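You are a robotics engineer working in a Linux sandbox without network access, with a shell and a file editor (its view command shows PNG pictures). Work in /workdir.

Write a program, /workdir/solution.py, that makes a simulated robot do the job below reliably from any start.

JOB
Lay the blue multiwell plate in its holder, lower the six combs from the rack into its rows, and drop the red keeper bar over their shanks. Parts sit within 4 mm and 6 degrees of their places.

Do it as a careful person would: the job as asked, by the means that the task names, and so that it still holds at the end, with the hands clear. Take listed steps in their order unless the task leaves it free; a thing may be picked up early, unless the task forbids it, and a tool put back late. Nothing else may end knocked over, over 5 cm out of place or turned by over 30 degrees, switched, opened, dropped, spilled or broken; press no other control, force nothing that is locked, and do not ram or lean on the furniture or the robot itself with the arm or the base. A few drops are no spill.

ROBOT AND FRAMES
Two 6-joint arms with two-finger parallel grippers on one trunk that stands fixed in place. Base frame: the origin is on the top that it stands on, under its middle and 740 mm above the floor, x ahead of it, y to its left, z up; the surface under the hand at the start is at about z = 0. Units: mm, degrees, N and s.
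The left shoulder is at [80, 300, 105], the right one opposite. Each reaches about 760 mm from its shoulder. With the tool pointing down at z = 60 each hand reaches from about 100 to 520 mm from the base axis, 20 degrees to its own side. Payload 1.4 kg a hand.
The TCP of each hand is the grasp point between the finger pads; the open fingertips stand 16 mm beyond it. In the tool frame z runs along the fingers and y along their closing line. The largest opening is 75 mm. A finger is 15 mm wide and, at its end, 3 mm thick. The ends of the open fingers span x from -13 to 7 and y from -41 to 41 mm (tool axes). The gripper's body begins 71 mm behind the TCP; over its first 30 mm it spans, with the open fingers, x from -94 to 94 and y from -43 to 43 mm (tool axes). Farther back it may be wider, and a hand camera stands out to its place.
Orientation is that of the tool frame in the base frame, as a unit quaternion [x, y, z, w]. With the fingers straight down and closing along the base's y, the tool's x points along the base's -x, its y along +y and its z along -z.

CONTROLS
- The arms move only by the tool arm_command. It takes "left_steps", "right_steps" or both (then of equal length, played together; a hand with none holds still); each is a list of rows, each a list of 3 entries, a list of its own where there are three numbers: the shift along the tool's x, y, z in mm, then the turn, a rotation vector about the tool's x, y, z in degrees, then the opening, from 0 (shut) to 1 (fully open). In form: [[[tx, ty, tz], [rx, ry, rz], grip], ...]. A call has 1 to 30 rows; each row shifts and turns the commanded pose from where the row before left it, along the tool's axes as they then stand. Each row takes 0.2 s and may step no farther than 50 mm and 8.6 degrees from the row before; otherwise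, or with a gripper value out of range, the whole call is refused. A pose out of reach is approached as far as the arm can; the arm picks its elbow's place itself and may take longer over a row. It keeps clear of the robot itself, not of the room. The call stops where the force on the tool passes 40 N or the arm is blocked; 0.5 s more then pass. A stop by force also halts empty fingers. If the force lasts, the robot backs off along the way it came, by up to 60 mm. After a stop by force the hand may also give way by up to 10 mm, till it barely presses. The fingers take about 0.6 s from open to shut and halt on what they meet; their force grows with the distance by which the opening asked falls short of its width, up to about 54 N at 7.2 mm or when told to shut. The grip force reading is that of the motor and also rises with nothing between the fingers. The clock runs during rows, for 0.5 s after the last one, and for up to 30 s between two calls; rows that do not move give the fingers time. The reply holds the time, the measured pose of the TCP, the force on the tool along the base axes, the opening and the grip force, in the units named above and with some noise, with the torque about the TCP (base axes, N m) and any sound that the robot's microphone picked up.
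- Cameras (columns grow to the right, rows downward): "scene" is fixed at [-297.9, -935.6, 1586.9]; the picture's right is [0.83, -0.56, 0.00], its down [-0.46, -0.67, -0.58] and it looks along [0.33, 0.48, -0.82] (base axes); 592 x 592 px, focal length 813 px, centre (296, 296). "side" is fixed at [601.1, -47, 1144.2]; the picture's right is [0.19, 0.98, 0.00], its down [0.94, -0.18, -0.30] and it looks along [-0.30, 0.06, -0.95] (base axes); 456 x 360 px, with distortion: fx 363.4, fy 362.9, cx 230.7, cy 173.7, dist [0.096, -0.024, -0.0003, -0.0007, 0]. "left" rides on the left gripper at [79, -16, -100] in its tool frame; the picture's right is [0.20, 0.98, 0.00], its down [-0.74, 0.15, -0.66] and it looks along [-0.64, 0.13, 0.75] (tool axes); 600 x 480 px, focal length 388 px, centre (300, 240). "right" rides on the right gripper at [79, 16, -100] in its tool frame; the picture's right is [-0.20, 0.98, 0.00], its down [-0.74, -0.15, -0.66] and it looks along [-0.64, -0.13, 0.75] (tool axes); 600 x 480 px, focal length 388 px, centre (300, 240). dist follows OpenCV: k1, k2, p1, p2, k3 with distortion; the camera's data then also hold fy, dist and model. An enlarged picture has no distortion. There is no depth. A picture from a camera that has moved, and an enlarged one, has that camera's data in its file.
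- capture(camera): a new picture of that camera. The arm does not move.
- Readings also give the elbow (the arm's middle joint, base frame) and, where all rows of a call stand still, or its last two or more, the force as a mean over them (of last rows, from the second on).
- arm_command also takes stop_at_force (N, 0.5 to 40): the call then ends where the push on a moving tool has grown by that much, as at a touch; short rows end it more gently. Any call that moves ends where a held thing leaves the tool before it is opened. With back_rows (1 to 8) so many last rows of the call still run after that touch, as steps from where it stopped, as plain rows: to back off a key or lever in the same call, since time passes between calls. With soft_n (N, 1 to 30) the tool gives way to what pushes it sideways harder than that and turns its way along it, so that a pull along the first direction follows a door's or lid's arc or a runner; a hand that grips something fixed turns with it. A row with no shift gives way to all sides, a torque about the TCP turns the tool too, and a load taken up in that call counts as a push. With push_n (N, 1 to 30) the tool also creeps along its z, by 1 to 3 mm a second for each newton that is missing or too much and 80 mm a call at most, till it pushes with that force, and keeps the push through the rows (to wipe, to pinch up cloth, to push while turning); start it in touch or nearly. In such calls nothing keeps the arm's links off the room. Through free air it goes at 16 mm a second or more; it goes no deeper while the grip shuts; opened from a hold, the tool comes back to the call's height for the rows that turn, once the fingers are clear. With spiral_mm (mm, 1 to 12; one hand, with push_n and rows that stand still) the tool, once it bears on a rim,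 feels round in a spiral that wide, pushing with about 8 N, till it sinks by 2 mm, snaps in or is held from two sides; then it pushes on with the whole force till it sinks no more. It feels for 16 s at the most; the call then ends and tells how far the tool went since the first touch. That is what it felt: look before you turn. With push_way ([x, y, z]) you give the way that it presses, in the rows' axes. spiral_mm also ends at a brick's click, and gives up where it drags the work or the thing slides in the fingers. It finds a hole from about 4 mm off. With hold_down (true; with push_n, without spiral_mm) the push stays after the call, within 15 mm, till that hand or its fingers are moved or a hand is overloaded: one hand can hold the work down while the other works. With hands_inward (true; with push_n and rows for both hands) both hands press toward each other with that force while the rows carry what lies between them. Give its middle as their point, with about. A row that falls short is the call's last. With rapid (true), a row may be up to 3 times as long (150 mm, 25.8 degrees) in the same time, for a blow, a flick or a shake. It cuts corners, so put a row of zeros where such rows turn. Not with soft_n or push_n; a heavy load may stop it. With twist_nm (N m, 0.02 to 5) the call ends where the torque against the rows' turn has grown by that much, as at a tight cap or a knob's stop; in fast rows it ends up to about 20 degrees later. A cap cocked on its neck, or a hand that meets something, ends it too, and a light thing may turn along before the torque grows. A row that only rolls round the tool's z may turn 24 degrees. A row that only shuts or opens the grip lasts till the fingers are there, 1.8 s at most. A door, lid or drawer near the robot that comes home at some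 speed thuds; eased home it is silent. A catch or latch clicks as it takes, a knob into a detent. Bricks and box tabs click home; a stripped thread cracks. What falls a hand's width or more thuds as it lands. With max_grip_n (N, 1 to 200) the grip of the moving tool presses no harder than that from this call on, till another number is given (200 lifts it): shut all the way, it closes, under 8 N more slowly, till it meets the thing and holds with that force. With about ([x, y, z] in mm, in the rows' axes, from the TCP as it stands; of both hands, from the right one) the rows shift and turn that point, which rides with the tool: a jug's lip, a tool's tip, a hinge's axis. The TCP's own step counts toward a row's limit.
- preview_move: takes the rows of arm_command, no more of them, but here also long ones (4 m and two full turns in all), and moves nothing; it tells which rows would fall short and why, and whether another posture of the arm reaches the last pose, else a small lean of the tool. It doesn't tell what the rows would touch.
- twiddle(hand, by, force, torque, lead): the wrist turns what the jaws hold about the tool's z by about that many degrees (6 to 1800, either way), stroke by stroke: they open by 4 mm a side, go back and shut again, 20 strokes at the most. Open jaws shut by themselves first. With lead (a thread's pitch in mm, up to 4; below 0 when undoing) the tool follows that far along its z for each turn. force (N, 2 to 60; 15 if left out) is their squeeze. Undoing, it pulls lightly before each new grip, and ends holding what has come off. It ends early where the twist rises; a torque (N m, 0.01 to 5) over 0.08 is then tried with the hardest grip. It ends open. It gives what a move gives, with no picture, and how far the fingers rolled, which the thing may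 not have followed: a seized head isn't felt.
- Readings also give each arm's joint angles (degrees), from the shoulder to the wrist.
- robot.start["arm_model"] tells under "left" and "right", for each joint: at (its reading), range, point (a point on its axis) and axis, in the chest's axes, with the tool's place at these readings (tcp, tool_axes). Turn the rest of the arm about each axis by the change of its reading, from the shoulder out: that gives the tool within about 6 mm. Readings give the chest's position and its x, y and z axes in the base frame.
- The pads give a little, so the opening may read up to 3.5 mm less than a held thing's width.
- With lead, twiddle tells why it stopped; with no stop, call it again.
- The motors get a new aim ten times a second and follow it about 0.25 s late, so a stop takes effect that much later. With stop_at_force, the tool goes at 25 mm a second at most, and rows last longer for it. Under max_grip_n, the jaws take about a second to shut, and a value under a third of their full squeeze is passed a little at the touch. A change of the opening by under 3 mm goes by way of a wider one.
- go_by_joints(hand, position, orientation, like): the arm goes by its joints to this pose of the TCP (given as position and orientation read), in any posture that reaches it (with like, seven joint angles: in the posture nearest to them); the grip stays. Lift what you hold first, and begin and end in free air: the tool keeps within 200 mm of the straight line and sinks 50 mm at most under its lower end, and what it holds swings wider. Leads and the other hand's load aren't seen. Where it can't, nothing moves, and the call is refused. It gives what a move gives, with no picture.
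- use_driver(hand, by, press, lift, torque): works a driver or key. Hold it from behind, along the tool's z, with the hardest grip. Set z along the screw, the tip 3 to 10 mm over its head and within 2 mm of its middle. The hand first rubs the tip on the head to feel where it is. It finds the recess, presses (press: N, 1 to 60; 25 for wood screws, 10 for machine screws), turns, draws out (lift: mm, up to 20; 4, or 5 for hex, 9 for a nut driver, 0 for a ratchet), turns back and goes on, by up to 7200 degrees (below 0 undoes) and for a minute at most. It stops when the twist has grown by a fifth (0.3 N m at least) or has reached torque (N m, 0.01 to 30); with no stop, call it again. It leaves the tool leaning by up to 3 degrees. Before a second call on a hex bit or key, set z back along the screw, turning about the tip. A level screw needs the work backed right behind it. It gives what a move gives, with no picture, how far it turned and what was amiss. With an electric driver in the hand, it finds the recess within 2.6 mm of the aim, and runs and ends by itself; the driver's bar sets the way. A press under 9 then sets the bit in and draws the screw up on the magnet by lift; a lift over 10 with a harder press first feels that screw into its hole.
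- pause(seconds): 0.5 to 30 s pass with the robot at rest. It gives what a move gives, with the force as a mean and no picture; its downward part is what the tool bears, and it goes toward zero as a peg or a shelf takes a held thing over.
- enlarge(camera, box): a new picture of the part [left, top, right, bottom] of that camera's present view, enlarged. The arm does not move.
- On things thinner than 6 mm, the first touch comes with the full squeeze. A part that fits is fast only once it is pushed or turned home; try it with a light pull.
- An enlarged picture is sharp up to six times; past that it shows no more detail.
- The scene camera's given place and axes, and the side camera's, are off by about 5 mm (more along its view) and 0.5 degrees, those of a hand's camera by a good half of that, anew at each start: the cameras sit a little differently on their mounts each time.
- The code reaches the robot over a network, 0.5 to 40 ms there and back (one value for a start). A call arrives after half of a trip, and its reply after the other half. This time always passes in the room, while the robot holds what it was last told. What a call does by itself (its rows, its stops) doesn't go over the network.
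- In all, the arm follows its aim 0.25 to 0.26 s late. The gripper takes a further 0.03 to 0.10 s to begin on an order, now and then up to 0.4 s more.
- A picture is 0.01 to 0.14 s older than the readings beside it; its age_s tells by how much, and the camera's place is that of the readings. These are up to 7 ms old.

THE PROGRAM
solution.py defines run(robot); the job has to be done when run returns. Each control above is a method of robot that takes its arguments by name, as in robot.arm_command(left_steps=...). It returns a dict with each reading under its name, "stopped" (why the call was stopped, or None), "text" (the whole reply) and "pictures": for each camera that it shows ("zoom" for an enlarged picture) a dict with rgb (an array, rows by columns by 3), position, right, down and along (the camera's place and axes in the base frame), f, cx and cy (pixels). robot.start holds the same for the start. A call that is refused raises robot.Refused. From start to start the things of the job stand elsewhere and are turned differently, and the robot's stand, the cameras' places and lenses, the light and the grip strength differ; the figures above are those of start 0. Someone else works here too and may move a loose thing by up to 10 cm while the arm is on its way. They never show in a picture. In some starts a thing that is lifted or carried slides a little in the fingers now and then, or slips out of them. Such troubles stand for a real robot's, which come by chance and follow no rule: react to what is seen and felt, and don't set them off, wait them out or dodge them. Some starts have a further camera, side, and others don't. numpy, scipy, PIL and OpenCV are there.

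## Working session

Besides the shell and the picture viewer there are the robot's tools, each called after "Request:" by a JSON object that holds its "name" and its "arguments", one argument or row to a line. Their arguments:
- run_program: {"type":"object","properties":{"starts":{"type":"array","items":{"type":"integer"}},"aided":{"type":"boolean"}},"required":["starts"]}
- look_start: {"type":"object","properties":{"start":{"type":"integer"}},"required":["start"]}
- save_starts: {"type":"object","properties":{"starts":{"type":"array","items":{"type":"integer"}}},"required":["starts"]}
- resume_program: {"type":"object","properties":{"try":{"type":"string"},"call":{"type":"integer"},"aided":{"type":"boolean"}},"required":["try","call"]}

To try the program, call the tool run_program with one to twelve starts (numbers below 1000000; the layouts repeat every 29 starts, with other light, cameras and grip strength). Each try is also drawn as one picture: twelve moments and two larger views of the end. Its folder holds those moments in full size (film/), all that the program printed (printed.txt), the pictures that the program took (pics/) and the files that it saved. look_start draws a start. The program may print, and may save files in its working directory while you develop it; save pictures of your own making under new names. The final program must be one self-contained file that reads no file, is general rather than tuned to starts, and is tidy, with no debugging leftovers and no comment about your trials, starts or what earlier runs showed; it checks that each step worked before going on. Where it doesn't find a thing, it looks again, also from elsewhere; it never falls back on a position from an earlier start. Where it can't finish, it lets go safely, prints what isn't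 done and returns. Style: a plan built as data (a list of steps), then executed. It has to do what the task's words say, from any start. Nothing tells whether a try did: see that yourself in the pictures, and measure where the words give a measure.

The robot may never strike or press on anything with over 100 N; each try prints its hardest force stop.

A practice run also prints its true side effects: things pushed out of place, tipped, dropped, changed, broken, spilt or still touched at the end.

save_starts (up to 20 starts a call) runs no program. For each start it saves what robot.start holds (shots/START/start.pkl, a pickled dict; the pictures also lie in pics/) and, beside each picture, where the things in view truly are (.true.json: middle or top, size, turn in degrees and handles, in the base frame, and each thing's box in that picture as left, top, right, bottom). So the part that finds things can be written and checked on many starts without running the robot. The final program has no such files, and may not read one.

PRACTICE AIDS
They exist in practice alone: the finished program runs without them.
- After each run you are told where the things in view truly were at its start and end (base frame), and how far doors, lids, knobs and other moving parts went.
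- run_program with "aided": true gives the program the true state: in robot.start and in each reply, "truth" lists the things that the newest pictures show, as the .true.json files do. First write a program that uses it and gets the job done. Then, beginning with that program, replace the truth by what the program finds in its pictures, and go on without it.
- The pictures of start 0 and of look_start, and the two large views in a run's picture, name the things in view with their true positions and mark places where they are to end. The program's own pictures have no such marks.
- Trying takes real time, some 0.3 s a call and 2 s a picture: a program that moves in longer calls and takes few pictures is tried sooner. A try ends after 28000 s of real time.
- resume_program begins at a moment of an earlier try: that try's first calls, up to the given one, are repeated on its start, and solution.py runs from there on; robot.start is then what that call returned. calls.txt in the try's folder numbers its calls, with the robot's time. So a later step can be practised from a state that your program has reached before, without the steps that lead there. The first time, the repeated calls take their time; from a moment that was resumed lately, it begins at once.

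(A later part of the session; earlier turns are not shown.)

```bash
cd /workdir && cat src/40_view.py src/50_arm.py
```

```text
# ---------------------------------------------------------------- pictures

class Body:
    """Something with a shape and an estimated pose; shifted by one of its `pitches`, it looks much the same."""

    def __init__(self, name, shape, T=None, pitches=()):
        self.name, self.shape, self.T, self.pitches = name, shape, T, pitches

    def at(self, T):
        return Body(self.name, self.shape, T, self.pitches)


class View:
    """A picture and its camera's pose. `screens` are corner sets of robot parts, `bodies` may hide one another."""

    def __init__(self, picture, T=None, screens=(), bodies=()):
        self.picture, self.T = picture, camera_pose(picture) if T is None else T
        self.f, self.centre = picture["f"], np.array([picture["cx"], picture["cy"]]) - 0.5
        self.rgb = np.asarray(picture["rgb"])
        self.size = np.array(self.rgb.shape[1::-1])
        self.bodies, self.unclear = list(bodies), None
        self.free = np.pad(np.ones(self.size[::-1] - 6, np.uint8), 3)
        for corners in screens:
            if self.depth(corners).min() > 10:
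                hull = cv2.convexHull(self.project(corners).round().astype(np.int32))
                cv2.fillConvexPoly(self.free, hull, 0)
                cv2.polylines(self.free, [hull], True, 0, 7)
        self.slopes = {}

    def depth(self, points):
        return (np.asarray(points, float) - self.T[:3, 3]) @ self.T[:3, 2]

    def project(self, points):
        q = (np.asarray(points, float) - self.T[:3, 3]) @ self.T[:3, :3]
        return q[..., :2] / np.maximum(q[..., 2:], 1.0) * self.f + self.centre

    def channel(self, look):
        r, g, b = self.rgb.astype(np.float32).transpose(2, 0, 1)
        grey = (r + g + b) / 3
        light, blue = np.log(grey + 20), 4 * (b - g) / (grey + 40)
        return {DARK: -light, BRIGHT: 2 * np.log(r + 20), ANY: 3 * light, BLUE: blue, WELL: blue,
                RED: np.clip(2 * (r - g) / (r + 20), -0.2, 0.8), CREAM: 5 * (g - b) / (grey + 40)}[look]

    def gradient(self, look, blur):
        """The size of a step in this look along the columns and along the rows."""
        if (look, blur) not in self.slopes:
            soft = cv2.GaussianBlur(self.channel(look), (0, 0), blur)
            self.slopes[look, blur] = np.dstack(np.gradient(soft)[::-1]) * np.float32(2.5 * np.hypot(blur, 0.8))
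        return self.slopes[look, blur]

    def dots(self, shape, T, others=()):
        """The shape's unhidden outline: points, tangents and inward sides in its own frame, and their looks."""
        eye = apply(inv(T), self.T[:3, 3])
        parts = [(*s.outline(eye), s.look) for s in shape if s.look not in (None, self.unclear)]
        p, d, inward = (np.vstack([part[k] for part in parts]) for k in range(3))
        look = np.concatenate([[part[3]] * len(part[0]) for part in parts]).astype(int)
        keep = np.flatnonzero(~hidden(p, eye, shape))
        for other in others:
            back = inv(other.T)
            keep = keep[~hidden(apply(back @ T, p[keep]), apply(back, self.T[:3, 3]), other.shape)]
        return p[keep], d[keep], inward[keep], look[keep]

    def normals(self, T, p, d, inward):
        """Pixels of the dots and their inward unit normals in the picture."""
        pixels, ahead, inside = self.project(apply(T, [p, p + 0.5 * d, p + 0.5 * inward]))
        n = (ahead - pixels)[:, ::-1] * (1, -1) / (norm(ahead - pixels, axis=1, keepdims=True) + 1e-9)
        return pixels, n * np.where(((inside - pixels) * n).sum(1) < 0, -1, 1)[:, None]

    def match(self, body, reach):
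        """For each visible dot of the body, the likeliest edge within `reach` pixels across it."""
        p, d, inward, look = self.dots(body.shape, body.T, [b for b in self.bodies if b.name != body.name])
        pixels, n = self.normals(body.T, p, d, inward)
        column, row = np.clip(pixels.round().astype(int), 0, self.size - 1).T
        seen = (self.free[row, column] > 0) & (self.depth(apply(body.T, p)) > 20)
        p, pixels, n, look = p[seen], pixels[seen], n[seen], look[seen]
        blur = 1.0 if reach < 7 else 2.0
        offsets = np.arange(-np.ceil(2 * reach / blur) - 1, np.ceil(2 * reach / blur) + 2) * blur / 2
        value = np.zeros((len(p), len(offsets)))
        for k in np.unique(look):
            normal = n[look == k, None]
            line = pixels[look == k, None] + offsets[:, None] * normal
            for aside in (-1.5, 0, 1.5):
                at = (line + aside * normal[..., ::-1] * (1, -1)).astype(np.float32)
                value[look == k] += edge_strength(cv2.remap(self.gradient(k, blur), at, None, 1), normal, k) / 3
        before, at, after = value[:, :-2], value[:, 1:-1], value[:, 2:]
        peak = np.where((at > before) & (at >= after), at, 0)
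        best = (peak * np.exp(-0.7 * (offsets[1:-1] / reach) ** 2)).argmax(1)
        before, at, after, peak = (a[np.arange(len(p)), best] for a in (before, at, after, peak))
        fine = np.clip(0.5 * (before - after) / np.minimum(before - 2 * at + after, -1e-6), -0.5, 0.5)
        return p, pixels + (offsets[1:-1][best] + fine * blur / 2)[:, None] * n, n, np.where(peak > 0.12, peak, 0)

    def edge_maps(self, looks, stride):
        """Per look and edge direction: how much more than the clutter round it such an edge shows in each cell."""
        cells = tuple(-(-self.size // stride))
        free = self.free[::stride, ::stride]
        maps = np.zeros((ANY + 1, DIRECTIONS, *cells[::-1]), np.float32)
        for k in looks:
            for i, angle in enumerate(np.arange(DIRECTIONS) * 2 * np.pi / DIRECTIONS):
                value = edge_strength(self.gradient(k, 1.0), np.float32([np.cos(angle), np.sin(angle)]), k) * self.free
                value = cv2.dilate(cv2.blur(value, (3, 3)), np.ones((stride + 1,) * 2))[::stride, ::stride]
                value = cv2.GaussianBlur(value, (0, 0), 0.6)
                maps[k, i] = (value - cv2.blur(value, (9, 9))) * free
        return maps


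DIRECTIONS = 16


def camera_pose(picture):
    T = pose(picture["position"])
    T[:3, :3] = Rotation.from_matrix(np.array([picture[k] for k in ("right", "down", "along")], float).T).as_matrix()
    return T


def edge_strength(gradient, n, look):
    """How well (0 to 1) the gradient fits an edge that has its look on the side of n."""
    across = gradient[..., 0] * n[..., 0] + gradient[..., 1] * n[..., 1]
    aslant = np.abs(gradient[..., 0] * n[..., 1] - gradient[..., 1] * n[..., 0])
    value = np.maximum((np.abs(across) if look == ANY else across) - aslant, 0)
    return value / (value + 0.3)


# ---------------------------------------------------------------- fitting shapes to pictures

WIDE, COARSE, FINE = (18, 12, 12, 8, 5, 3, 2, 2), (12, 8, 5, 3, 2, 2), (5, 3, 2, 2)
APART = (12, 12, 12, 6, 6, 4)  # poses nearer than this count as one find


class Fit:
    """How many dots of a body's outline were in view, and how many of them lie on edges."""

    def __init__(self, seen, hits):
        self.seen, self.hits, self.share = seen, int(hits), hits / max(seen, 1)
        self.merit = self.hits * self.share


def pooled(fits):
    return Fit(sum(f.seen for f in fits), sum(f.hits for f in fits))


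def adjust(sights, slack, reaches=FINE, anchors={}):
    """Pull outlines onto edges for all (view, body) sights together, and tell how well each then fits.

    Only the views and bodies in `slack` move; it gives their spread about the anchor pose, as six deviations or as
    a covariance.
    """
    place = {item: slice(6 * i, 6 * i + 6) for i, item in enumerate(slack)}
    anchors = {item: anchors.get(item, item.T) for item in slack}
    stiffness = block_diag(*[inv(s if np.ndim(s) == 2 else np.diag(np.square(s))) for s in slack.values()])
    for reach in reaches:
        matches = [view.match(body, reach) for view, body in sights]
        for _ in range(4):
            H, fits = stiffness.copy(), []
            pull = stiffness @ np.concatenate([between(item.T, anchors[item]) for item in slack])
            for (view, body), (p, edge, n, strength) in zip(sights, matches):
                world = apply(body.T, p)
                q = (world - view.T[:3, 3]) @ view.T[:3, :3]
                slope = np.c_[n, -(n * q[:, :2]).sum(1) / q[:, 2]] * view.f / q[:, 2:] @ view.T[:3, :3].T
                J = np.zeros((len(p), len(H)))
                for item, sign in ((body, 1), (view, -1)):
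                    if item in place:
                        J[:, place[item]] = sign * np.c_[slope, np.radians(np.cross(world - item.T[:3, 3], slope))]
                miss = ((edge - view.project(world)) * n).sum(1)
                weight = strength / (1 + (miss / (0.4 * reach)) ** 2) ** 2
                H += J.T @ (J * weight[:, None])
                pull += J.T @ (weight * miss)
                fits.append(Fit(len(p), ((strength > 0.2) & (np.abs(miss) < 1.2)).sum()))
            step = np.linalg.solve(H, pull)
            for item in slack:
                item.T = moved(item.T, step[place[item]])
    return fits


def seek(view, body, span, effort=800):
    """Search the view for the body within `span` (six half widths) of its pose; gives the best pose and its fit.

    Poses are tried at random, each with every small shift in the picture; the best are varied and at last fitted.
    """
    others = [b for b in view.bodies if b.name != body.name]
    random, outlines = np.random.default_rng(0), {}

    def outline(T):
        key = tuple((between(body.T, T)[[0, 1, 5]] / (100, 100, 15)).round())
        if key not in outlines:
            dots = view.dots(body.shape, T, others)
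            outlines[key] = [a[::1 + len(a) // 300] for a in dots]
        return outlines[key]

    def within(T):
        return (np.abs(between(body.T, T)[:2]) < span[:2] + 10).all()

    def best_shift(T, windows, stride, reach):
        p, d, inward, look = outline(T)
        pixels, n = view.normals(T, p, d, inward)
        cell = (pixels / stride).round().astype(int) + reach
        seen = ((cell >= 0) & (cell < windows.shape[3:1:-1])).all(1)
        way = (np.arctan2(n[:, 1], n[:, 0]) * DIRECTIONS / (2 * np.pi)).round().astype(int) % DIRECTIONS
        scores = windows[look[seen], way[seen], cell[seen, 1], cell[seen, 0]].sum(0)
        row, column = np.unravel_index(scores.argmax(), scores.shape)
        middle = pixels[seen].mean(0) if seen.any() else view.centre
        a, b = (np.r_[px - view.centre, view.f] for px in (middle, middle + stride * np.array([column - reach, row - reach])))
        swing = pose(rotvec=np.degrees(np.cross(a, b) / (norm(a) * norm(b))))
        return scores.max(), view.T @ swing @ inv(view.T) @ T

    def fitted(T):
        trial = body.at(T)
        fit, = adjust([(view, trial)], {trial: (15, 15, 15, 3, 3, 3)}, COARSE)
        return facing(trial.T, yaw_of(body.T)), fit if within(trial.T) else Fit(0, 0)

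    span, leads = np.array(span, float), [body.T]
    looks = {s.look for s in body.shape} - {None}
    size = 110 * view.f / norm(body.T[:3, 3] - view.T[:3, 3])
    for stride, reach, spread, count, keep in (
            (int(np.clip(size / 25, 3, 8)), 10, span, effort, 12),
            (int(np.clip(size / 50, 2, 4)), 5, np.minimum(span, (20, 20, 10, 3, 3, 4)), 25, 4)):
        maps = np.pad(view.edge_maps(looks, stride), [(0, 0)] * 2 + [(2 * reach, 2 * reach)] * 2)
        windows = sliding_window_view(maps, (2 * reach + 1,) * 2, (2, 3))
        tried = [best_shift(moved(T, spread * random.uniform(-1, 1, 6) * (i > 0)), windows, stride, reach)
                 for T in leads for i in range(count)]
        leads = [body.T]
        for _, T in sorted(tried, key=lambda t: -t[0]):
            if len(leads) <= keep and within(T) and all(np.abs(between(T, U) / APART).max() > 1 for U in leads[1:]):
                leads.append(T)
    best = max(map(fitted, leads), key=lambda t: t[1].merit)
    twins = [best[0] @ pose(way * np.array(pitch)) for pitch in body.pitches for way in (-1, 1)]
    return max([best, *map(fitted, filter(within, twins))], key=lambda t: t[1].merit)


# ---------------------------------------------------------------- arms

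JOINTS = [0, 1, 3, 4, 5, 6]
GIVE = np.degrees(1 / np.array([80, 80, 80, 40, 10, 10]))  # of the motors, degrees per N m
FLEX = np.degrees(1 / np.array([200, 200, 200, 100, 50, 50]))  # behind the motors, unseen by the readings
READING_ERROR = np.array([1.0, 1.0, 1.5, 2.0, 2.0, 2.0, 5.0, 5.0])  # of the six joints, and of the foot's x and y
FULL_GAP = 75.0


class Trouble(Exception):
    """A step did not go as planned."""


class Arm:
    """One arm. Poses are true tool poses: the readings are corrected by what the hand's camera has shown."""

    def __init__(self, robot, side):
        self.robot, self.side = robot, side
        model, chest = robot.start["arm_model"][side], np.array(robot.start["chest position"], float)
        self.home, self.limits, self.points, self.axes = (
            np.array(model[key], float)[JOINTS] for key in ("at", "range", "point", "axis"))
        self.points += chest
        self.axes /= norm(self.axes, axis=1, keepdims=True)
        self.home_tool = pose(model["tcp"] + chest)
        self.home_tool[:3, :3] = Rotation.from_matrix(np.transpose(model["tool_axes"])).as_matrix()
        self.error, self.trim, self.weight, self.opening = np.zeros(8), np.zeros(6), 0.0, FULL_GAP
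        self.q, self.load = self.home, None
        self.note(robot.start)
        self.aim, self.command = self.q, self.chain(self.q)[0]
        self.mount = self.given_mount = inv(self.command) @ camera_pose(robot.start["pictures"][side])

    def note(self, reply):
        T = pose(reply[self.side + "_position"])
        T[:3, :3] = Rotation.from_quat(reply[self.side + "_orientation"]).as_matrix()
        self.q = self.solve(T, np.array(reply[self.side + "_joint angles"])[JOINTS])[0]
        self.gap = reply[self.side + "_finger_gap"]

    def chain(self, q):
        """The tool's pose at these joint angles, its change per degree of each, and the joints' places."""
        T, points, axes = np.eye(4), [], []
        for point, axis, angle in zip(self.points, self.axes, q - self.home):
            points.append(apply(T, point))
            axes.append(T[:3, :3] @ axis)
            T = T @ pose(point, axis * angle) @ pose(-point)
        T = T @ self.home_tool
        return T, np.c_[np.radians(np.cross(axes, T[:3, 3] - points)), axes].T, np.array(points)

    def solve(self, T, q):
        """Joint angles near q for the pose, and the least room that they leave to a joint's limit."""
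        scale = np.array([1, 1, 1, 3.5, 3.5, 3.5])
        for _ in range(40):
            at, J, _ = self.chain(q)
            miss, J = between(at, T) * scale, J * scale[:, None]
            if norm(miss) < 0.02:
                return q, min((q - self.limits[:, 0]).min(), (self.limits[:, 1] - q).min())
            step = np.linalg.solve(J.T @ J + 0.01 * np.eye(6), J.T @ miss)
            q = q + step * min(1, 20 / np.abs(step).max())
        return q, -90.0

    def torques(self, q):
        return -self.weight * np.degrees(self.chain(q)[1][2]) / 1000

    def true(self, q=None):
        q = self.q if q is None else q
        return shifted(self.chain(q + self.error[:6] + FLEX * self.torques(q))[0], *self.error[6:])

    def joints_for(self, T, near=None):
        """The joint readings at which the tool truly has this pose, and their room to the limits."""
        if near is None:
            x, y = T[:2, 3] - self.points[0, :2]
            near = np.array([-np.degrees(np.arctan2(y, x)), 0, 90, 60, 90, 0])
        q, room = self.solve(shifted(T, *-self.error[6:]), near)
        q = q - self.error[:6] - FLEX * self.torques(q)
        return q, min(room, (q - self.limits[:, 0]).min(), (self.limits[:, 1] - q).min())

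    def room(self, *poses):
        """The least room to a joint's limit at these poses, in degrees; below zero one is out of reach."""
        return min(self.joints_for(T)[1] for T in poses)

    def eased(self, T):
        """The pose, tipped away from the arm's foot as far as it takes to bring it within reach."""
        x, y = T[:2, 3] - self.points[0, :2]
        tip = np.array([0, 0, 0, y, -x, 0]) / np.hypot(x, y)
        return max((moved(T, angle * tip) for angle in range(0, 48, 3)), key=lambda U: min(self.room(U), 3))

    def error_slopes(self, point):
        """How a frame that rides with the tool at this point moves with each of the reading errors."""
        T, J, _ = self.chain(self.q + self.error[:6])
        J[:3] += np.cross(np.radians(J[3:].T), point - T[:3, 3]).T
        return np.c_[J, np.eye(6, 2)]

    def camera_slack(self):
        J = self.error_slopes((self.true() @ self.mount)[:3, 3]) * READING_ERROR
        return J @ J.T

    def learn(self, view):
        """Take the fitted pose of the hand's camera as true, by the least change to the reading errors."""
        tool = view.T @ inv(self.mount)
        for _ in range(3):
            J = self.error_slopes(tool[:3, 3]) * READING_ERROR
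            self.error += READING_ERROR * (np.linalg.pinv(J) @ between(self.true(), tool))

    def screens(self):
        """Corner sets that cover the hand and the arm."""
        T, joints = self.true(), self.chain(self.q + self.error[:6])[2]
        hand = [s.corners for s in finger_shape(self.gap)]
        hand += [box(-50, 0, -62, 62, -75, -56), box(-40, 25, -45, 45, -130, -80),
                 rod((30, 0, -115), self.mount[:3, 3], 20)]
        return [apply(T, c) for c in hand] + [rod(a, b, 45) for a, b in zip(joints, joints[1:])]

    def move(self, *stops, speed=30.0, opening=None, fine=False):
        """Go through the stops on straight lines, at `speed` mm a row; a fine move keeps the trim."""
        q, path = self.aim, []
        for a, b in zip((self.true(q),) + stops, stops):
            step = between(a, b)
            count = int(max(norm(step[:3]) / speed, norm(step[3:]) / min(7.0, speed / 4))) + 1
            for i in range(count):
                q, room = self.joints_for(moved(a, step * (i + 1) / count), q)
                if room < -2:
                    raise Trouble(f"the {self.side} hand can't reach a pose on its way")
                path.append(q)
        self.follow(path, opening, fine)

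    def swing(self, T, opening=None):
        """Go to the pose through free air, all joints turning evenly."""
        q, room = self.joints_for(T)
        if room < -2:
            raise Trouble(f"the {self.side} hand can't reach its pose")
        step = between(self.true(self.aim), T)
        count = int(max(norm(step[:3]) / 30, norm(step[3:]) / 7, np.abs(q - self.aim).max() / 6)) + 1
        self.follow(np.linspace(self.aim, q, count + 1)[1:], opening)

    def follow(self, path, opening=None, fine=False):
        self.opening = self.opening if opening is None else opening
        commands = []
        for q in path:
            self.trim = self.trim * (1.0 if fine else 0.7)
            commands.append(self.chain(q - GIVE * self.torques(q) + self.trim)[0])
        self.aim = q
        self.send(commands + commands[-1:])

    def send(self, commands, **options):
        rows = []
        for T in commands:
            step = between(self.command, T)
            count = int(max(norm(step[:3]) / 49, norm(step[3:]) / 8.5)) + 1
            for _ in range(count):
                back = self.command[:3, :3].T / count
                rows.append([(back @ step[:3]).tolist(), (back @ step[3:]).tolist(), self.opening / FULL_GAP])
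                self.command = moved(self.command, step / count)
        for first in range(0, len(rows), 30):
            reply = self.robot.arm_command(**{self.side + "_steps": rows[first:first + 30]}, **options)
            self.note(reply)
            if reply["stopped"] or "out of reach" in reply["text"]:
                self.aim, self.command, self.trim = self.q, self.chain(self.q)[0], np.zeros(6)
            if reply["stopped"]:
                raise Trouble(f"the {self.side} arm was stopped: {reply['stopped']}")

    def miss(self, points=((0, 0, 0),)):
        """How far these points of the tool frame lie from where they are aimed: sideways at most, and upward."""
        off = apply(self.true(), points) - apply(self.true(self.aim), points)
        return norm(off[:, :2], axis=1).max(), off[:, 2].mean()

    def settle(self, T, points=((0, 0, 0),), sideways=1.2, upward=2.0, speed=15.0, tries=6):
        """Go to the pose and trim the command until the points have come to rest close to their aim."""
        for _ in range(tries):
            self.move(T, speed=speed, fine=True)
            aside, above = self.miss(points)
            if aside < sideways and abs(above) < upward:
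                return
            self.trim = np.clip(self.trim + 0.7 * (self.aim - self.q), -2.5, 2.5)

    def yield_to_load(self):
        """Aim where the tool has come to rest, so that it doesn't spring aside when it lets go."""
        self.follow([self.q], fine=True)

    def grip(self, opening):
        self.opening = opening
        self.send([self.command] * 4)
```

```bash
cd /workdir && cat src/60_job.py
```

```text
# ---------------------------------------------------------------- the job

# How far a body may be from where it is thought to be: x, y, z and the turns about them, in its own axes.
LOOSE = (100, 100, 20, 10, 10, 30)
ON_TABLE = (100, 100, 0.7, 0.2, 0.2, 30)
IN_RACK = (100, 100, 0.7, 3, 0.3, 30)
IN_HOLDER = (0.6, 0.6, 0.2, 0.1, 0.1, 0.3)
IN_HAND = (8, 8, 8, 4, 4, 4)
NEAR = (3, 3, 3, 1, 1, 1)
STILL = (1, 1, 1, 0.05, 0.05, 0.05)

SEAT_Z = -70.4  # of a comb's tips, above the plate's underside
SHOULDER_Z, SHANK_TOP_Z = 114.0, 146.0  # above a comb's tips
CARRY_Z = 110.0  # of the underside of what is carried over the holder
FREE_Z = 215.0  # from here up an empty hand passes over everything


class Part(Body):
    """A body that gets handled: its weight, its width in the fingers, and the points that have to land well."""

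    def __init__(self, name, shape, weight, width, play, probes):
        super().__init__(name, shape)
        self.weight, self.width, self.play, self.probes = weight, width, play, np.array(probes, float)
        self.held = None  # its pose in the tool frame
        self.trail = []  # its poses since it was last gripped, each with the arm's reading errors there

    def off(self, goal):
        """How far its probes are from where they would be at the goal: sideways, and up or down."""
        off = apply(self.T, self.probes) - apply(goal, self.probes)
        return norm(off[:, :2], axis=1).max(), np.abs(off[:, 2]).max()


def own_axes(slack, T):
    """The covariance for deviations that are given along a body's own axes."""
    R = block_diag(T[:3, :3], T[:3, :3]) * slack
    return R @ R.T


def found(fit, share=0.5):
    return fit.share > share and fit.hits > 40


def flat(T):
    return np.array([T[0, 3], T[1, 3], yaw_of(T)])


def length_of(spots):
    """Points along combs that stand at these spots (x, y, yaw)."""
    yaw = np.radians(spots[..., None, 2:])
    return spots[..., None, :2] + np.linspace(-99, 99, 13)[:, None] * np.concatenate([np.cos(yaw), np.sin(yaw)], -1)


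class Job:
    def __init__(self, robot):
        self.robot = robot
        self.left, self.right = Arm(robot, "left"), Arm(robot, "right")
        self.scene, self.scene_fix = robot.start["pictures"]["scene"], np.eye(4)
        self.holder, self.rack = Body("holder", holder_shape()), Body("rack", rack_shape())
        self.plate = Part("plate", plate_shape(), 2.5, 19.5, 5, box(-115, 115, -101, 101, 0, 0)[::2])
        self.plate.pitches = (WELL_PITCH, 0, 0), (0, ROW_PITCH, 0)
        self.bar = Part("keeper bar", bar_shape(), 1.2, 32, 20, [(-76, 0, 0), (76, 0, 0)])
        self.combs = [Part(f"comb {i + 1}", comb_shape(), 3.8, 16, 7, [(-85, 0, 0), (85, 0, 0)]) for i in range(6)]
        self.placed, self.retrying = [], False

    # ------------------------------------------------------------ looking

    def bodies(self):
        return [b for b in [self.holder, self.plate, self.rack, self.bar] + self.combs if b.T is not None]

    def screens(self):
        return self.left.screens() + self.right.screens()

    def hand_view(self, arm):
        picture = self.robot.capture(camera=arm.side)["pictures"][arm.side]
        arm.q = arm.solve(camera_pose(picture) @ inv(arm.given_mount), arm.q)[0]
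        return View(picture, arm.true() @ arm.mount, self.screens(), self.bodies())

    def scene_view(self, centre, radius):
        """The scene camera's view, enlarged round a point."""
        whole = View(self.scene, self.scene_fix @ camera_pose(self.scene))
        half = min(radius * whole.f / whole.depth(centre), whole.size.min() / 2)
        middle = np.clip(whole.project(centre), half, whole.size - half)
        frame = np.r_[middle - half, middle + half].round().astype(int).tolist()
        picture = self.robot.enlarge(camera="scene", box=frame)["pictures"]["zoom"]
        return View(picture, self.scene_fix @ camera_pose(picture), self.screens(), self.bodies())

    def calibrate(self, arm, view):
        """Find where the hand's camera sits, from the fingers in its picture."""
        own, fingers, tried = View(view.picture), Body("fingers", finger_shape(arm.gap), np.eye(4)), []
        for shift in np.mgrid[-5:6:5, -5:6:5, -5:6:5].reshape(3, -1).T:
            own.T = arm.given_mount @ pose(shift)
            fit, = adjust([(own, fingers)], {own: (2.5, 2.5, 2.5, 0.25, 0.25, 0.25)}, WIDE, {own: arm.given_mount})
            tried.append((fit.share, own.T))
        share, mount = max(tried, key=lambda t: t[0])
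        if share > 0.6:
            arm.mount = mount
            view.T = arm.true() @ arm.mount
        return share > 0.6

    def register(self, arm, view, body, slack, span):
        """Find the body in the hand's view, and fit both its pose and the arm's reading errors."""
        T, fit = seek(view, body, span)
        if not found(fit, 0.6):
            return False
        anchors = {view: view.T, body: body.T}
        view.T = body.T @ inv(T) @ view.T
        fit, = adjust([(view, body)], {view: arm.camera_slack(), body: own_axes(slack, body.T)}, FINE, anchors)
        if not found(fit, 0.6):
            body.T = anchors[body]
            return False
        arm.learn(view)
        return True

    def find(self, arm, body, guess, span, closely=False):
        """The level pose of a body within span of the guess: from afar by the scene camera, else by the hand's."""
        centre, foot = guess[:3, 3], arm.points[0]
        bearing = np.degrees(np.arctan2(*(centre - foot)[1::-1]))
        radius = max(norm((centre - foot)[:2]) - 220, 120)
        body.T = None
        for turn in (0, -25, 25) if closely or self.retrying else (None, 0, -25, 25):
            if turn is not None:
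                over = level(*foot[:2], 0, bearing + turn) @ tool_pose((radius, 0, FREE_Z), 0, 30)
                arm.swing(arm.eased(over), FULL_GAP)
            for camera in ("scene",) if turn is None else ("hand", "scene"):
                view = self.hand_view(arm) if camera == "hand" else self.scene_view(centre, span[0] + 140)
                T, fit = seek(view, body.at(guess), span, 3000 if camera == "hand" else 1000)
                if found(fit):
                    eye = view.T[:3, 3]
                    return level(*eye + (T[:3, 3] - eye) * (centre[2] - eye[2]) / (T[2, 3] - eye[2]), yaw_of(T))
        raise Trouble(f"the {body.name} is nowhere to be seen")

    def racked(self):
        """The combs that are still to go, with their poses in the rack."""
        return {comb: pose((0, RACK_PITCH * j, RACK_FLOOR_Z)) for comb, j in zip(self.combs, SIX)
                if comb not in self.placed and comb.held is None}

    def set_rack(self, T):
        self.rack.T = T
        for comb, slot in self.racked().items():
            comb.T = None if T is None else T @ slot

    def find_rack(self):
        guess = level(345, 270, 0) if self.rack.T is None else self.rack.T
        tops = [s for comb, slot in self.racked().items() for s in placed(comb.shape[:4], slot)]
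        self.set_rack(None)
        loaded = Body("rack", self.rack.shape + tops, pitches=[(0, RACK_PITCH, 0)])
        self.set_rack(self.find(self.left, loaded, guess, (140, 140, 0, 0, 0, 40), closely=True))

    def lookout(self, arm):
        """From here the hand's camera sees the holder and what hangs over it."""
        side = 1 if arm is self.left else -1
        holder = level(290, -45, RAIL_Z) if self.holder.T is None else self.holder.T
        poses = [holder @ tool_pose((x, 160 * side, z), -47 * side, lean)
                 for lean in (30, 35, 40) for x in (-140, -125, -110) for z in (150, 140, 130)]
        return max(poses, key=lambda T: min(arm.room(T), 2))

    def watch(self, arm):
        """The views from the lookout and of the scene camera, both tied to the holder."""
        view = self.hand_view(arm)
        view.unclear = WELL
        fit, = adjust([(view, self.holder)], {view: arm.camera_slack()}, COARSE)
        if fit.share < 0.6:
            view.T = arm.true() @ arm.mount
            if not self.register(arm, view, self.holder, (0.01,) * 6, (25, 25, 25, 6, 6, 6)):
                raise Trouble("the holder isn't to be seen from the lookout")
        arm.learn(view)
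        return view, self.scene_view(apply(self.holder.T, (0, 0, 30)), 180)

    def check_hold(self, arm, part):
        """See how the part sits in the fingers now."""
        part.T = expected = arm.true() @ part.held
        view = self.hand_view(arm)
        fit, = adjust([(view, part)], {part: IN_HAND}, WIDE)
        if fit.share < 0.75:
            T, other = seek(view, part.at(expected), (10, 10, 12, 15, 15, 15))
            if other.merit > fit.merit:
                part.T, fit = T, other
        if not found(fit):
            part.T = expected
            raise Trouble(f"the {part.name} isn't to be seen in the hand")
        part.held = inv(arm.true()) @ part.T
        return view

    def measure(self, arm, watcher, part):
        """Fit the held part, and the hand that holds it, to the holder: in the pictures of three cameras."""
        own, (seen, scene) = self.check_hold(arm, part), self.watch(watcher)
        part.T, fit = seek(seen, part, (15, 15, 12, 4, 4, 4), 200)
        adjust([(seen, part), (scene, part)], {part: IN_HAND}, COARSE)
        if not found(fit):
            raise Trouble(f"the {part.name} isn't to be seen over the holder")
        own.T = part.T @ inv(part.held) @ arm.mount
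        marks = [self.holder] + self.placed
        if found(pooled(adjust([(own, b) for b in marks], {own: NEAR}, WIDE))):
            part.T = own.T @ inv(arm.mount) @ part.held
        own.T = part.T @ inv(part.held) @ arm.mount
        slack = {seen: NEAR, scene: STILL, own: NEAR, part: IN_HAND, **{b: IN_HOLDER for b in self.placed}}
        adjust([(view, b) for view in (seen, scene, own) for b in marks + [part]], slack)
        arm.learn(own)
        part.held = inv(arm.true()) @ part.T

    def sits(self, watcher, part, goal):
        """Whether the part is seen to sit at its goal."""
        before, part.T = part.T, goal
        views = self.watch(watcher)
        fits = adjust([(view, part) for view in views], {part: NEAR}, COARSE)
        if found(fits[0]) and max(part.off(goal)) < 4:
            return True
        part.T = before
        return False

    # ------------------------------------------------------------ handling

    def approach(self, arm, part, grasp, slack, opening, distance):
        """Come down on the part, looking at it from afar and from close by; gives the last view."""
        arm.move(arm.eased(part.T @ grasp @ pose((0, 0, -distance))), opening=opening)
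        for span in ((18, 18, 12, 4, 4, 6), (5, 5, 5, 2, 2, 2)):
            view = self.hand_view(arm)
            if not self.register(arm, view, part, slack, span):
                raise Trouble(f"the {part.name} isn't where it was")
            arm.settle(shifted(part.T @ grasp @ pose((0, 0, -12)), z=12), [(0, 0, 14)], 1.2, 3)
        return view

    def take(self, arm, part, grasp):
        arm.settle(part.T @ grasp, [(0, 0, 14)], 1.5, 1.5, speed=8, tries=3)
        arm.grip(0)
        if abs(arm.gap - part.width + 1) > 3:
            raise Trouble(f"the fingers missed the {part.name}")
        part.held, part.trail = inv(arm.true()) @ part.T, [(part.T, arm.error.copy())]
        arm.load = part

    def carry(self, arm, part, *stops, speed=25.0):
        arm.weight = part.weight
        part.trail += [(T, arm.error.copy()) for T in stops]
        arm.move(*[T @ inv(part.held) for T in stops], speed=speed)
        part.T = arm.true() @ part.held
        if arm.gap < part.width - 5:
            raise Trouble(f"the {part.name} has slipped out of the fingers")

    def hold_at(self, arm, part, T, sideways, upward, **options):
        arm.settle(T @ inv(part.held), apply(part.held, part.probes), sideways, upward, **options)
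        part.T = arm.true() @ part.held

    def line_up(self, arm, watcher, part, goal, height):
        """Bring the held part right over its goal, as the cameras see it."""
        self.measure(arm, watcher, part)
        for tolerance in (1.6, 1.8, 2.2, 3.0):
            self.hold_at(arm, part, shifted(goal(), z=height), 1.2, 2.5)
            self.measure(arm, watcher, part)
            aside, above = part.off(shifted(goal(), z=height))
            if aside < tolerance and above < 5:
                return
        raise Trouble(f"the {part.name} won't line up with its place")

    def lower(self, arm, part, goal, heights):
        """Lower the part by stages; False if it comes to stand on something."""
        for height in heights:
            self.hold_at(arm, part, shifted(goal, z=height), 9, 9, speed=8, tries=1)
            if arm.miss(apply(part.held, part.probes))[1] > 7:
                return False
        arm.weight = 0.0
        self.hold_at(arm, part, shifted(goal, z=-1), 9, 9, speed=4, tries=1)
        return True

    def put(self, arm, watcher, part, goal, heights):
        """Line the part up at the first height and lower it through the others; let go once it sits."""
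        for _ in range(3):
            self.line_up(arm, watcher, part, goal, heights[0])
            if self.lower(arm, part, goal(), heights[1:]) and self.sits(watcher, part, goal()):
                break
            self.carry(arm, part, shifted(goal(), z=heights[0] + 5), speed=10)
        else:
            raise Trouble(f"the {part.name} won't go down into its place")
        self.let_go(arm, part)
        if not self.sits(watcher, part, goal()):
            raise Trouble(f"the {part.name} doesn't sit in its place")
        self.placed.append(part)

    def let_go(self, arm, part):
        arm.weight, arm.load, part.held = 0.0, None, None
        arm.yield_to_load()
        arm.grip(part.width + part.play)
        arm.move(shifted(arm.true(arm.aim), z=40), speed=10, fine=True)

    def put_back(self, arm, part):
        """Take the part back the way it came, and leave it where it was taken."""
        home, arm.weight = part.trail[0][0], part.weight
        for T, arm.error in part.trail[:0:-1]:
            arm.move(T @ inv(part.held), speed=15)
        arm.error = part.trail[0][1]
        self.hold_at(arm, part, shifted(home, z=min(45, part.trail[1][0][2, 3] - home[2, 3])), 1.2, 2.5)
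        self.lower(arm, part, home, (20, 0))
        self.let_go(arm, part)

    def rise(self, arm):
        """Lift the empty hand into free air, leaning it out as far as its reach demands."""
        T = arm.true()
        if T[2, 3] < FREE_Z - 15:
            arm.move(*[arm.eased(shifted(T, z=z)) for z in np.arange(FREE_Z + 10 - T[2, 3], 0, -25)[::-1]], speed=15)

    def withdraw(self, arm):
        self.rise(arm)
        arm.swing(self.lookout(arm), FULL_GAP)

    def route(self, comb, end, grasp, margin):
        """Stops that take a comb round the other combs and the arms to the end pose. None if there is no way."""
        things = [length_of(flat(c.T)) for c in self.combs if c is not comb]
        things += [c[:, :2] for c in self.right.screens()[:4]]
        things.append(np.array(circle(*self.left.points[0], 70))[:, :2])
        obstacles = cKDTree(np.vstack(things))

        def clearance(spots):
            return obstacles.query(length_of(spots), distance_upper_bound=60)[0].min(-1).clip(0, 60)

        def lifted(spot):
            return level(*spot[:2], CARRY_Z, spot[2])

        ends = np.array([flat(comb.T), flat(end)])
        low = min(ends[0, 0], self.holder.T[0, 3] - 140), ends[1, 1] + 1, -135
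        spots = ends[1] + np.mgrid[-300:300:25, 0:700:25, -48:150:12].reshape(3, -1).T
        spots = spots[((spots > low) & (spots < np.maximum(ends.max(0) + 15, (340, 0, 0)))).all(1)]
        spots = np.vstack([ends, spots[clearance(spots) > 38]])
        room = np.array([90, 90] + [self.left.room(lifted(s) @ grasp) for s in spots[2:]])
        spots, room = spots[room > margin], room[room > margin]
        length = norm((spots[:, None] - spots) * (1, 1, 2), axis=2)
        a, b = np.nonzero(length < 63)
        gap = clearance(spots[a] + (spots[b] - spots[a]) * np.linspace(0.25, 1, 4)[:, None, None]).min(0)
        cost = np.zeros_like(length)
        cost[a, b] = (length[a, b] + 15) * (1 + ((60 - gap) / 15) ** 2 + np.maximum(6 - room[b], 0)) * (gap > 32)
        before, stops = dijkstra(cost, indices=0, return_predecessors=True)[1], [1]
        while before[stops[0]] > 0:
            stops.insert(0, before[stops[0]])
        return [lifted(s) for s in spots[stops]] if before[1] >= 0 else None

    def recover(self, put_back):
        """After a trouble: empty hands go to their lookouts; a held part stays in the hand or is put back."""
        for arm in (self.left, self.right):
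            part = arm.load
            if part and arm.gap < part.width - 5:
                part.T, part.held, arm.load, arm.weight = arm.true() @ part.held, None, None, 0.0
            elif part and put_back:
                self.put_back(arm, part)
            if arm.load is None:
                if arm.opening == 0:
                    arm.grip(max(arm.gap + 5, 20))
                self.withdraw(arm)

    # ------------------------------------------------------------ steps

    def clear_hands(self):
        for arm in (self.left, self.right):
            self.withdraw(arm)

    def survey(self):
        """Find the holder, and set the cameras and the arms right by it."""
        self.holder.T = self.find(self.left, self.holder, level(290, -45, RAIL_Z), (80, 80, 0, 0, 0, 10))
        for arm, slack in ((self.left, 9), (self.right, 6)):
            for roll in (0, 15, -15):
                arm.swing(arm.eased(self.lookout(arm) @ level(0, 0, 0, roll)))
                view = self.hand_view(arm)
                if self.calibrate(arm, view):
                    break
            else:
                raise Trouble(f"the {arm.side} hand's camera doesn't show the fingers")
            if not self.register(arm, view, self.holder, (slack, slack, 0.3, 0.05, 0.05, 0.5), (40, 40, 25, 6, 6, 6)):
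                raise Trouble(f"the {arm.side} hand's camera doesn't show the holder")
        view = self.scene_view(self.holder.T[:3, 3], 200)
        T, fit = seek(view, self.holder, (40, 40, 0, 0, 0, 3))
        if found(fit):
            anchors = {view: view.T}
            view.T = self.holder.T @ inv(T) @ view.T
            adjust([(view, self.holder)], {view: (6, 6, 6, 0.6, 0.6, 0.6)}, FINE, anchors)
            self.scene_fix = view.T @ inv(camera_pose(view.picture))

    def lay_plate(self):
        arm, watcher, plate = self.right, self.left, self.plate
        goal = self.holder.T @ level(0, 0, 0, -90)
        watcher.swing(self.lookout(watcher))
        if self.retrying and plate.held is None and self.sits(watcher, plate, goal):
            self.placed.append(plate)
        if plate not in self.placed:
            if plate.held is None:
                self.fetch_plate(goal)
            self.check_hold(arm, plate)
            self.carry(arm, plate, levelled(plate.T, CARRY_Z), levelled(goal, CARRY_Z))
            self.put(arm, watcher, plate, lambda: goal, (18, 0))
        plate.T = levelled(plate.T, RAIL_Z)
        self.withdraw(arm)

    def fetch_plate(self, goal):
        arm, plate = self.right, self.plate
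        plate.T = self.find(arm, plate, level(330, -330, REST_Z, -90), (170, 170, 0, 0, 0, 55))
        over = [levelled(T, CARRY_Z) for T in (plate.T, goal)]
        grasps = [tool_pose((0, ROW_PITCH / 2 - 3.5, 22.4), 90, lean) for lean in (12, 16, 20, 24)]
        grasp = max(grasps, key=lambda G: min(arm.room(*[T @ G for T in over + [plate.T, goal]]), 4))
        arm.swing(arm.eased(shifted(plate.T @ grasp, z=100)))
        self.approach(arm, plate, grasp, ON_TABLE, plate.width + plate.play, 75)
        self.take(arm, plate, grasp)
        under_rail = apply(inv(self.holder.T) @ plate.T, plate.probes)[:, 1].max() + 150
        stops = [shifted(plate.T, z=8), shifted(plate.T, y=-under_rail, z=8)] if under_rail > 0 else [plate.T]
        self.carry(arm, plate, *stops, levelled(stops[-1], CARRY_Z), speed=15)

    def lower_comb(self, index):
        arm, watcher, comb = self.left, self.right, self.combs[index]

        def goal():
            return self.plate.T @ pose((0, -ROW_PITCH * SIX[index], SEAT_Z))

        end = levelled(goal() @ pose((0, -25, 0)), CARRY_Z)
        if self.retrying and comb.held is None and self.sits(watcher, comb, goal()):
            self.placed.append(comb)
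            return
        if comb.held is None:
            self.fetch_comb(comb, end, goal())
        self.check_hold(arm, comb)
        if comb.off(goal())[0] > 40:
            stops = self.route(comb, end, inv(comb.held), 0)
            if not stops:
                raise Trouble(f"there is no way for {comb.name}")
            self.carry(arm, comb, *stops)
        self.put(arm, watcher, comb, goal, (97, 68, 35, 0))
        self.rise(arm)

    def fetch_comb(self, comb, end, goal):
        arm = self.left
        if self.retrying or comb.T is None:
            self.find_rack()
        options = sorted(((turn, lean) for turn in (0, 10, 20, 30) for lean in (30, 35, 40, 45)),
                         key=lambda o: abs(o[0] - 20) + 2 * abs(o[1] - 35) + 2 * max(0, -o[0] - yaw_of(comb.T)))
        grasps = [level(0, 0, 133, turn) @ tool_pose((-2.5, 0, 0), 0, lean) for turn, lean in options]
        poses = comb.T, levelled(comb.T, CARRY_Z), end, levelled(goal, CARRY_Z), goal
        grasps.sort(key=lambda G: -min(arm.room(*[T @ G for T in poses]), 8))
        grasp = next((G for G in grasps[:8] if self.route(comb, end, G, 6)), grasps[0])
        slot = self.racked()[comb]
        arm.move(arm.eased(shifted(comb.T @ grasp @ pose((0, 0, -40)), z=50)), opening=40)
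        view = self.approach(arm, comb, grasp, IN_RACK, 40, 72)
        before = Body("stray comb", comb.shape, comb.T @ pose((0, -RACK_PITCH, 0)))
        if adjust([(view, before)], {before: NEAR}, COARSE)[0].share > 0.55:
            raise Trouble("the rack has been moved")
        self.take(arm, comb, grasp)
        self.set_rack(levelled(comb.T, RACK_FLOOR_Z) @ inv(slot))
        self.carry(arm, comb, comb.T @ pose((0, 0, 45)), levelled(comb.T, CARRY_Z), speed=12)

    def drop_bar(self):
        arm, watcher, bar = self.right, self.left, self.bar

        def goal():
            shanks = np.array([apply(comb.T, (0, 0, SHANK_TOP_Z - 8)) for comb in self.combs])
            x, y, _ = -SIX @ shanks
            return level(*shanks.mean(0)[:2], self.plate.T[2, 3] + SEAT_Z + SHOULDER_Z, np.degrees(np.arctan2(y, x)))

        self.withdraw(watcher)
        stops = [goal() @ pose((60, -170, 52)), goal() @ pose((0, 0, 52))]
        if self.retrying and bar.held is None and self.sits(watcher, bar, goal()):
            self.placed.append(bar)
            return
        if bar.held is None:
            self.fetch_bar(stops)
        self.check_hold(arm, bar)
        if bar.off(goal())[0] > 40:
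            arm.swing(stops[0] @ inv(bar.held))
            self.carry(arm, bar, *stops)
        self.put(arm, watcher, bar, goal, (40, 15, 0))

    def fetch_bar(self, stops):
        arm, bar = self.right, self.bar
        guess = level(350, -470, 0, -20) if bar.T is None else levelled(bar.T, 0)
        bar.T = self.find(arm, bar, guess, (190, 190, 0, 0, 0, 90))
        ways = bar.T, bar.T @ level(0, 0, 0, 180)
        options = [(T, tool_pose((-5, 0, 18), 0, lean)) for lean in (28, 32, 36) for T in ways]
        bar.T, grasp = max(options, key=lambda o: min(12, arm.room(*[T @ o[1] for T in (
            o[0], shifted(o[0], z=40), *stops)])))
        arm.swing(arm.eased(shifted(bar.T @ grasp, z=140)))
        self.approach(arm, bar, grasp, ON_TABLE, bar.width + bar.play, 90)
        self.take(arm, bar, grasp)
        self.carry(arm, bar, shifted(bar.T, z=40), arm.eased(shifted(bar.T @ grasp, z=110)) @ inv(grasp), speed=15)
```

```bash
cd /workdir && cat src/90_run.py; cat dev/build.sh; ls dev; cat dev/dbg*.py 2>/dev/null | head -150; cat dev/st.py; cat dev/cal.py | head -40
```

```text
PLAN = [("raise the hands", Job.clear_hands),
        ("find the holder", Job.survey),
        ("lay the plate in its holder", Job.lay_plate),
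        *[(f"lower comb {i + 1} into its row", Job.lower_comb, i) for i in range(6)],
        ("drop the keeper bar over the shanks", Job.drop_bar),
        ("take the hands clear", Job.clear_hands)]
ATTEMPTS = 4


def attempt(job, step, arguments):
    """Run a step until it has worked; False if it never does, with the hands empty and clear."""
    troubles = Trouble, job.robot.Refused, ValueError, cv2.error
    for count in range(ATTEMPTS):
        job.retrying = count > 0
        try:
            step(job, *arguments)
            return True
        except troubles as trouble:
            print(f"Trouble: {trouble}")
        try:
            job.recover(put_back=count % 2 == 1)
        except troubles as trouble:
            print(f"Trouble while backing off: {trouble}")
    return False


def run(robot):
    job = Job(robot)
    for index, (name, step, *arguments) in enumerate(PLAN):
        if not attempt(job, step, arguments):
            print("Not done: " + "; ".join(entry[0] for entry in PLAN[index:]))
            return
    print("Done: plate, six combs and keeper bar are in place.")
#!/bin/bash
# build.sh final | build.sh [LAST] [runs/NNN_startK STEP]
cd /workdir
cat src/*.py > solution.py
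[ "$1" = final ] && exit
cat dev/tail.py >> solution.py
echo "LAST = ${1:-99}" >> solution.py
if [ -n "$2" ]; then echo "RESUME = ('$2', $3)" >> solution.py; python -c "import pickle;print('resume at call',pickle.load(open('$2/state_$3.pkl','rb'))['n'])"; else echo "RESUME = None" >> solution.py; fi
python -m py_compile solution.py
base.py
build.sh
c1.py
c2.py
c3.py
c4.py
c5.py
c6.py
cal.py
cal1.pkl
combT.pkl
dry.py
k.py
k2.py
m1.py
m2.py
m3.py
m4.py
m5.py
mont.py
st.py
stats.py
t.py
t2.py
t3.py
tail.py
tile.py
u.py
v.py
v_old.py
x1.py
"load a job from a run's saved state"
from v import *
class Fake:
    def __init__(s,st): s.start=st
def load(run,step):
    job=Job(Fake(pickle.load(open(f'/workdir/runs/{run}/start.pkl','rb'))))
    st=pickle.load(open(f'/workdir/runs/{run}/state_{step}.pkl','rb'))
    bodies={b.name:b for b in [job.holder,job.plate,job.rack,job.bar]+job.combs}
    un=lambda p: bodies[p[1]] if p[0]=='B' else [bodies[n] for n in p[1]] if p[0]=='L' else p[1]
    for n,T in st['T'].items(): bodies[n].T=T
    for a in (job.left,job.right): a.__dict__.update({k:un(v) for k,v in st['arms'][a.side].items()})
    job.__dict__.update({k:un(v) for k,v in st['job'].items()})
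    return job
from v import *
def run_log(d):
    "log entries with their pictures filled in"
    log=pickle.load(open(f'{d}/log.pkl','rb'))
    fs=[f for f in sorted(glob.glob(f'{d}/pics/*.png')) if '/000_' not in f]
    pl=[l for l in log if l['reply']['pictures']]
    for l,f in zip(pl[::-1],fs[::-1]):
        c,=l['reply']['pictures']; l['pic']=dict(l['reply']['pictures'][c],rgb=cv2.imread(f)[:,:,::-1].copy(),tag=f"{l['n']:03d}")
    return log
def gn(groups,bodies,makers,par,prior,reaches,bslack,fixed=()):
    """groups: lists of views sharing one pose; bodies: name->Body; makers: name->f(par)"""
    ks=[k for k in par if k not in fixed]; par0=dict(par); anch={n:b.T for n,b in bodies.items()}
    for reach in reaches:
        for n,b in bodies.items(): b.shape=makers[n](par)
        alts={n:{k:makers[n]({**par,k:par[k]+.02}) for k in ks if k[0]==n[0]} for n in bodies}
        N=len(ks)+6*len(groups)+6*len(bodies); H=np.zeros((N,N)); g=np.zeros(N); stats={}
        for i,k in enumerate(ks): H[i,i]+=1/prior**2; g[i]+=(par0[k]-par[k])/prior**2
        for gi,vs in enumerate(groups):
            o=len(ks)+6*gi; H[o:o+6,o:o+6]+=np.eye(6)*1e-3
            for v in vs:
                for bi,(n,b) in enumerate(bodies.items()):
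                    if getattr(v,'only',None) and n not in v.only: continue
                    p,t,nn,s=v.match(b,reach)
                    if not len(p): continue
                    W=apply(b.T,p); px=v.project(W); e=((t-px)*nn).sum(1); w=.3*s/(1+(e/(.4*reach))**2)**2
                    q=(W-v.T[:3,3])@v.T[:3,:3]; sl=np.c_[nn,-(nn*q[:,:2]).sum(1)/q[:,2]]*v.f/q[:,2:]@v.T[:3,:3].T
                    J=np.zeros((len(p),N)); J[:,o:o+6]=-np.c_[sl,np.radians(np.cross(W-v.T[:3,3],sl))]
                    ob=len(ks)+6*len(groups)+6*bi; J[:,ob:ob+6]=np.c_[sl,np.radians(np.cross(W-b.T[:3,3],sl))]
                    eye=apply(inv(b.T),v.T[:3,3])
                    for k,a in alts[n].items():
                        qq=np.vstack([z.outline(eye)[0] for z in a if z.look is not None]); dd,i=cKDTree(qq).query(p)
                        J[:,ks.index(k)]=((np.where(dd[:,None]<.15,qq[i]-p,0)@b.T[:3,:3].T)*sl).sum(1)/.02
                    H+=J.T@(J*w[:,None]); g+=J.T@(w*e); st=stats.setdefault(n,[0,0]); st[0]+=((s>.2)&(np.abs(e)<1.2)).sum(); st[1]+=len(p)
        for bi,(n,b) in enumerate(bodies.items()):
            ob=len(ks)+6*len(groups)+6*bi; K=np.diag(1/np.square(bslack[n])); H[ob:ob+6,ob:ob+6]+=K; g[ob:ob+6]+=K@between(b.T,anch[n])
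        d=np.linalg.solve(H,g)
        for i,k in enumerate(ks): par[k]+=d[i]
        for gi,vs in enumerate(groups):
            T=moved(vs[0].T,d[len(ks)+6*gi:][:6])
            for v in vs: v.T=T
```

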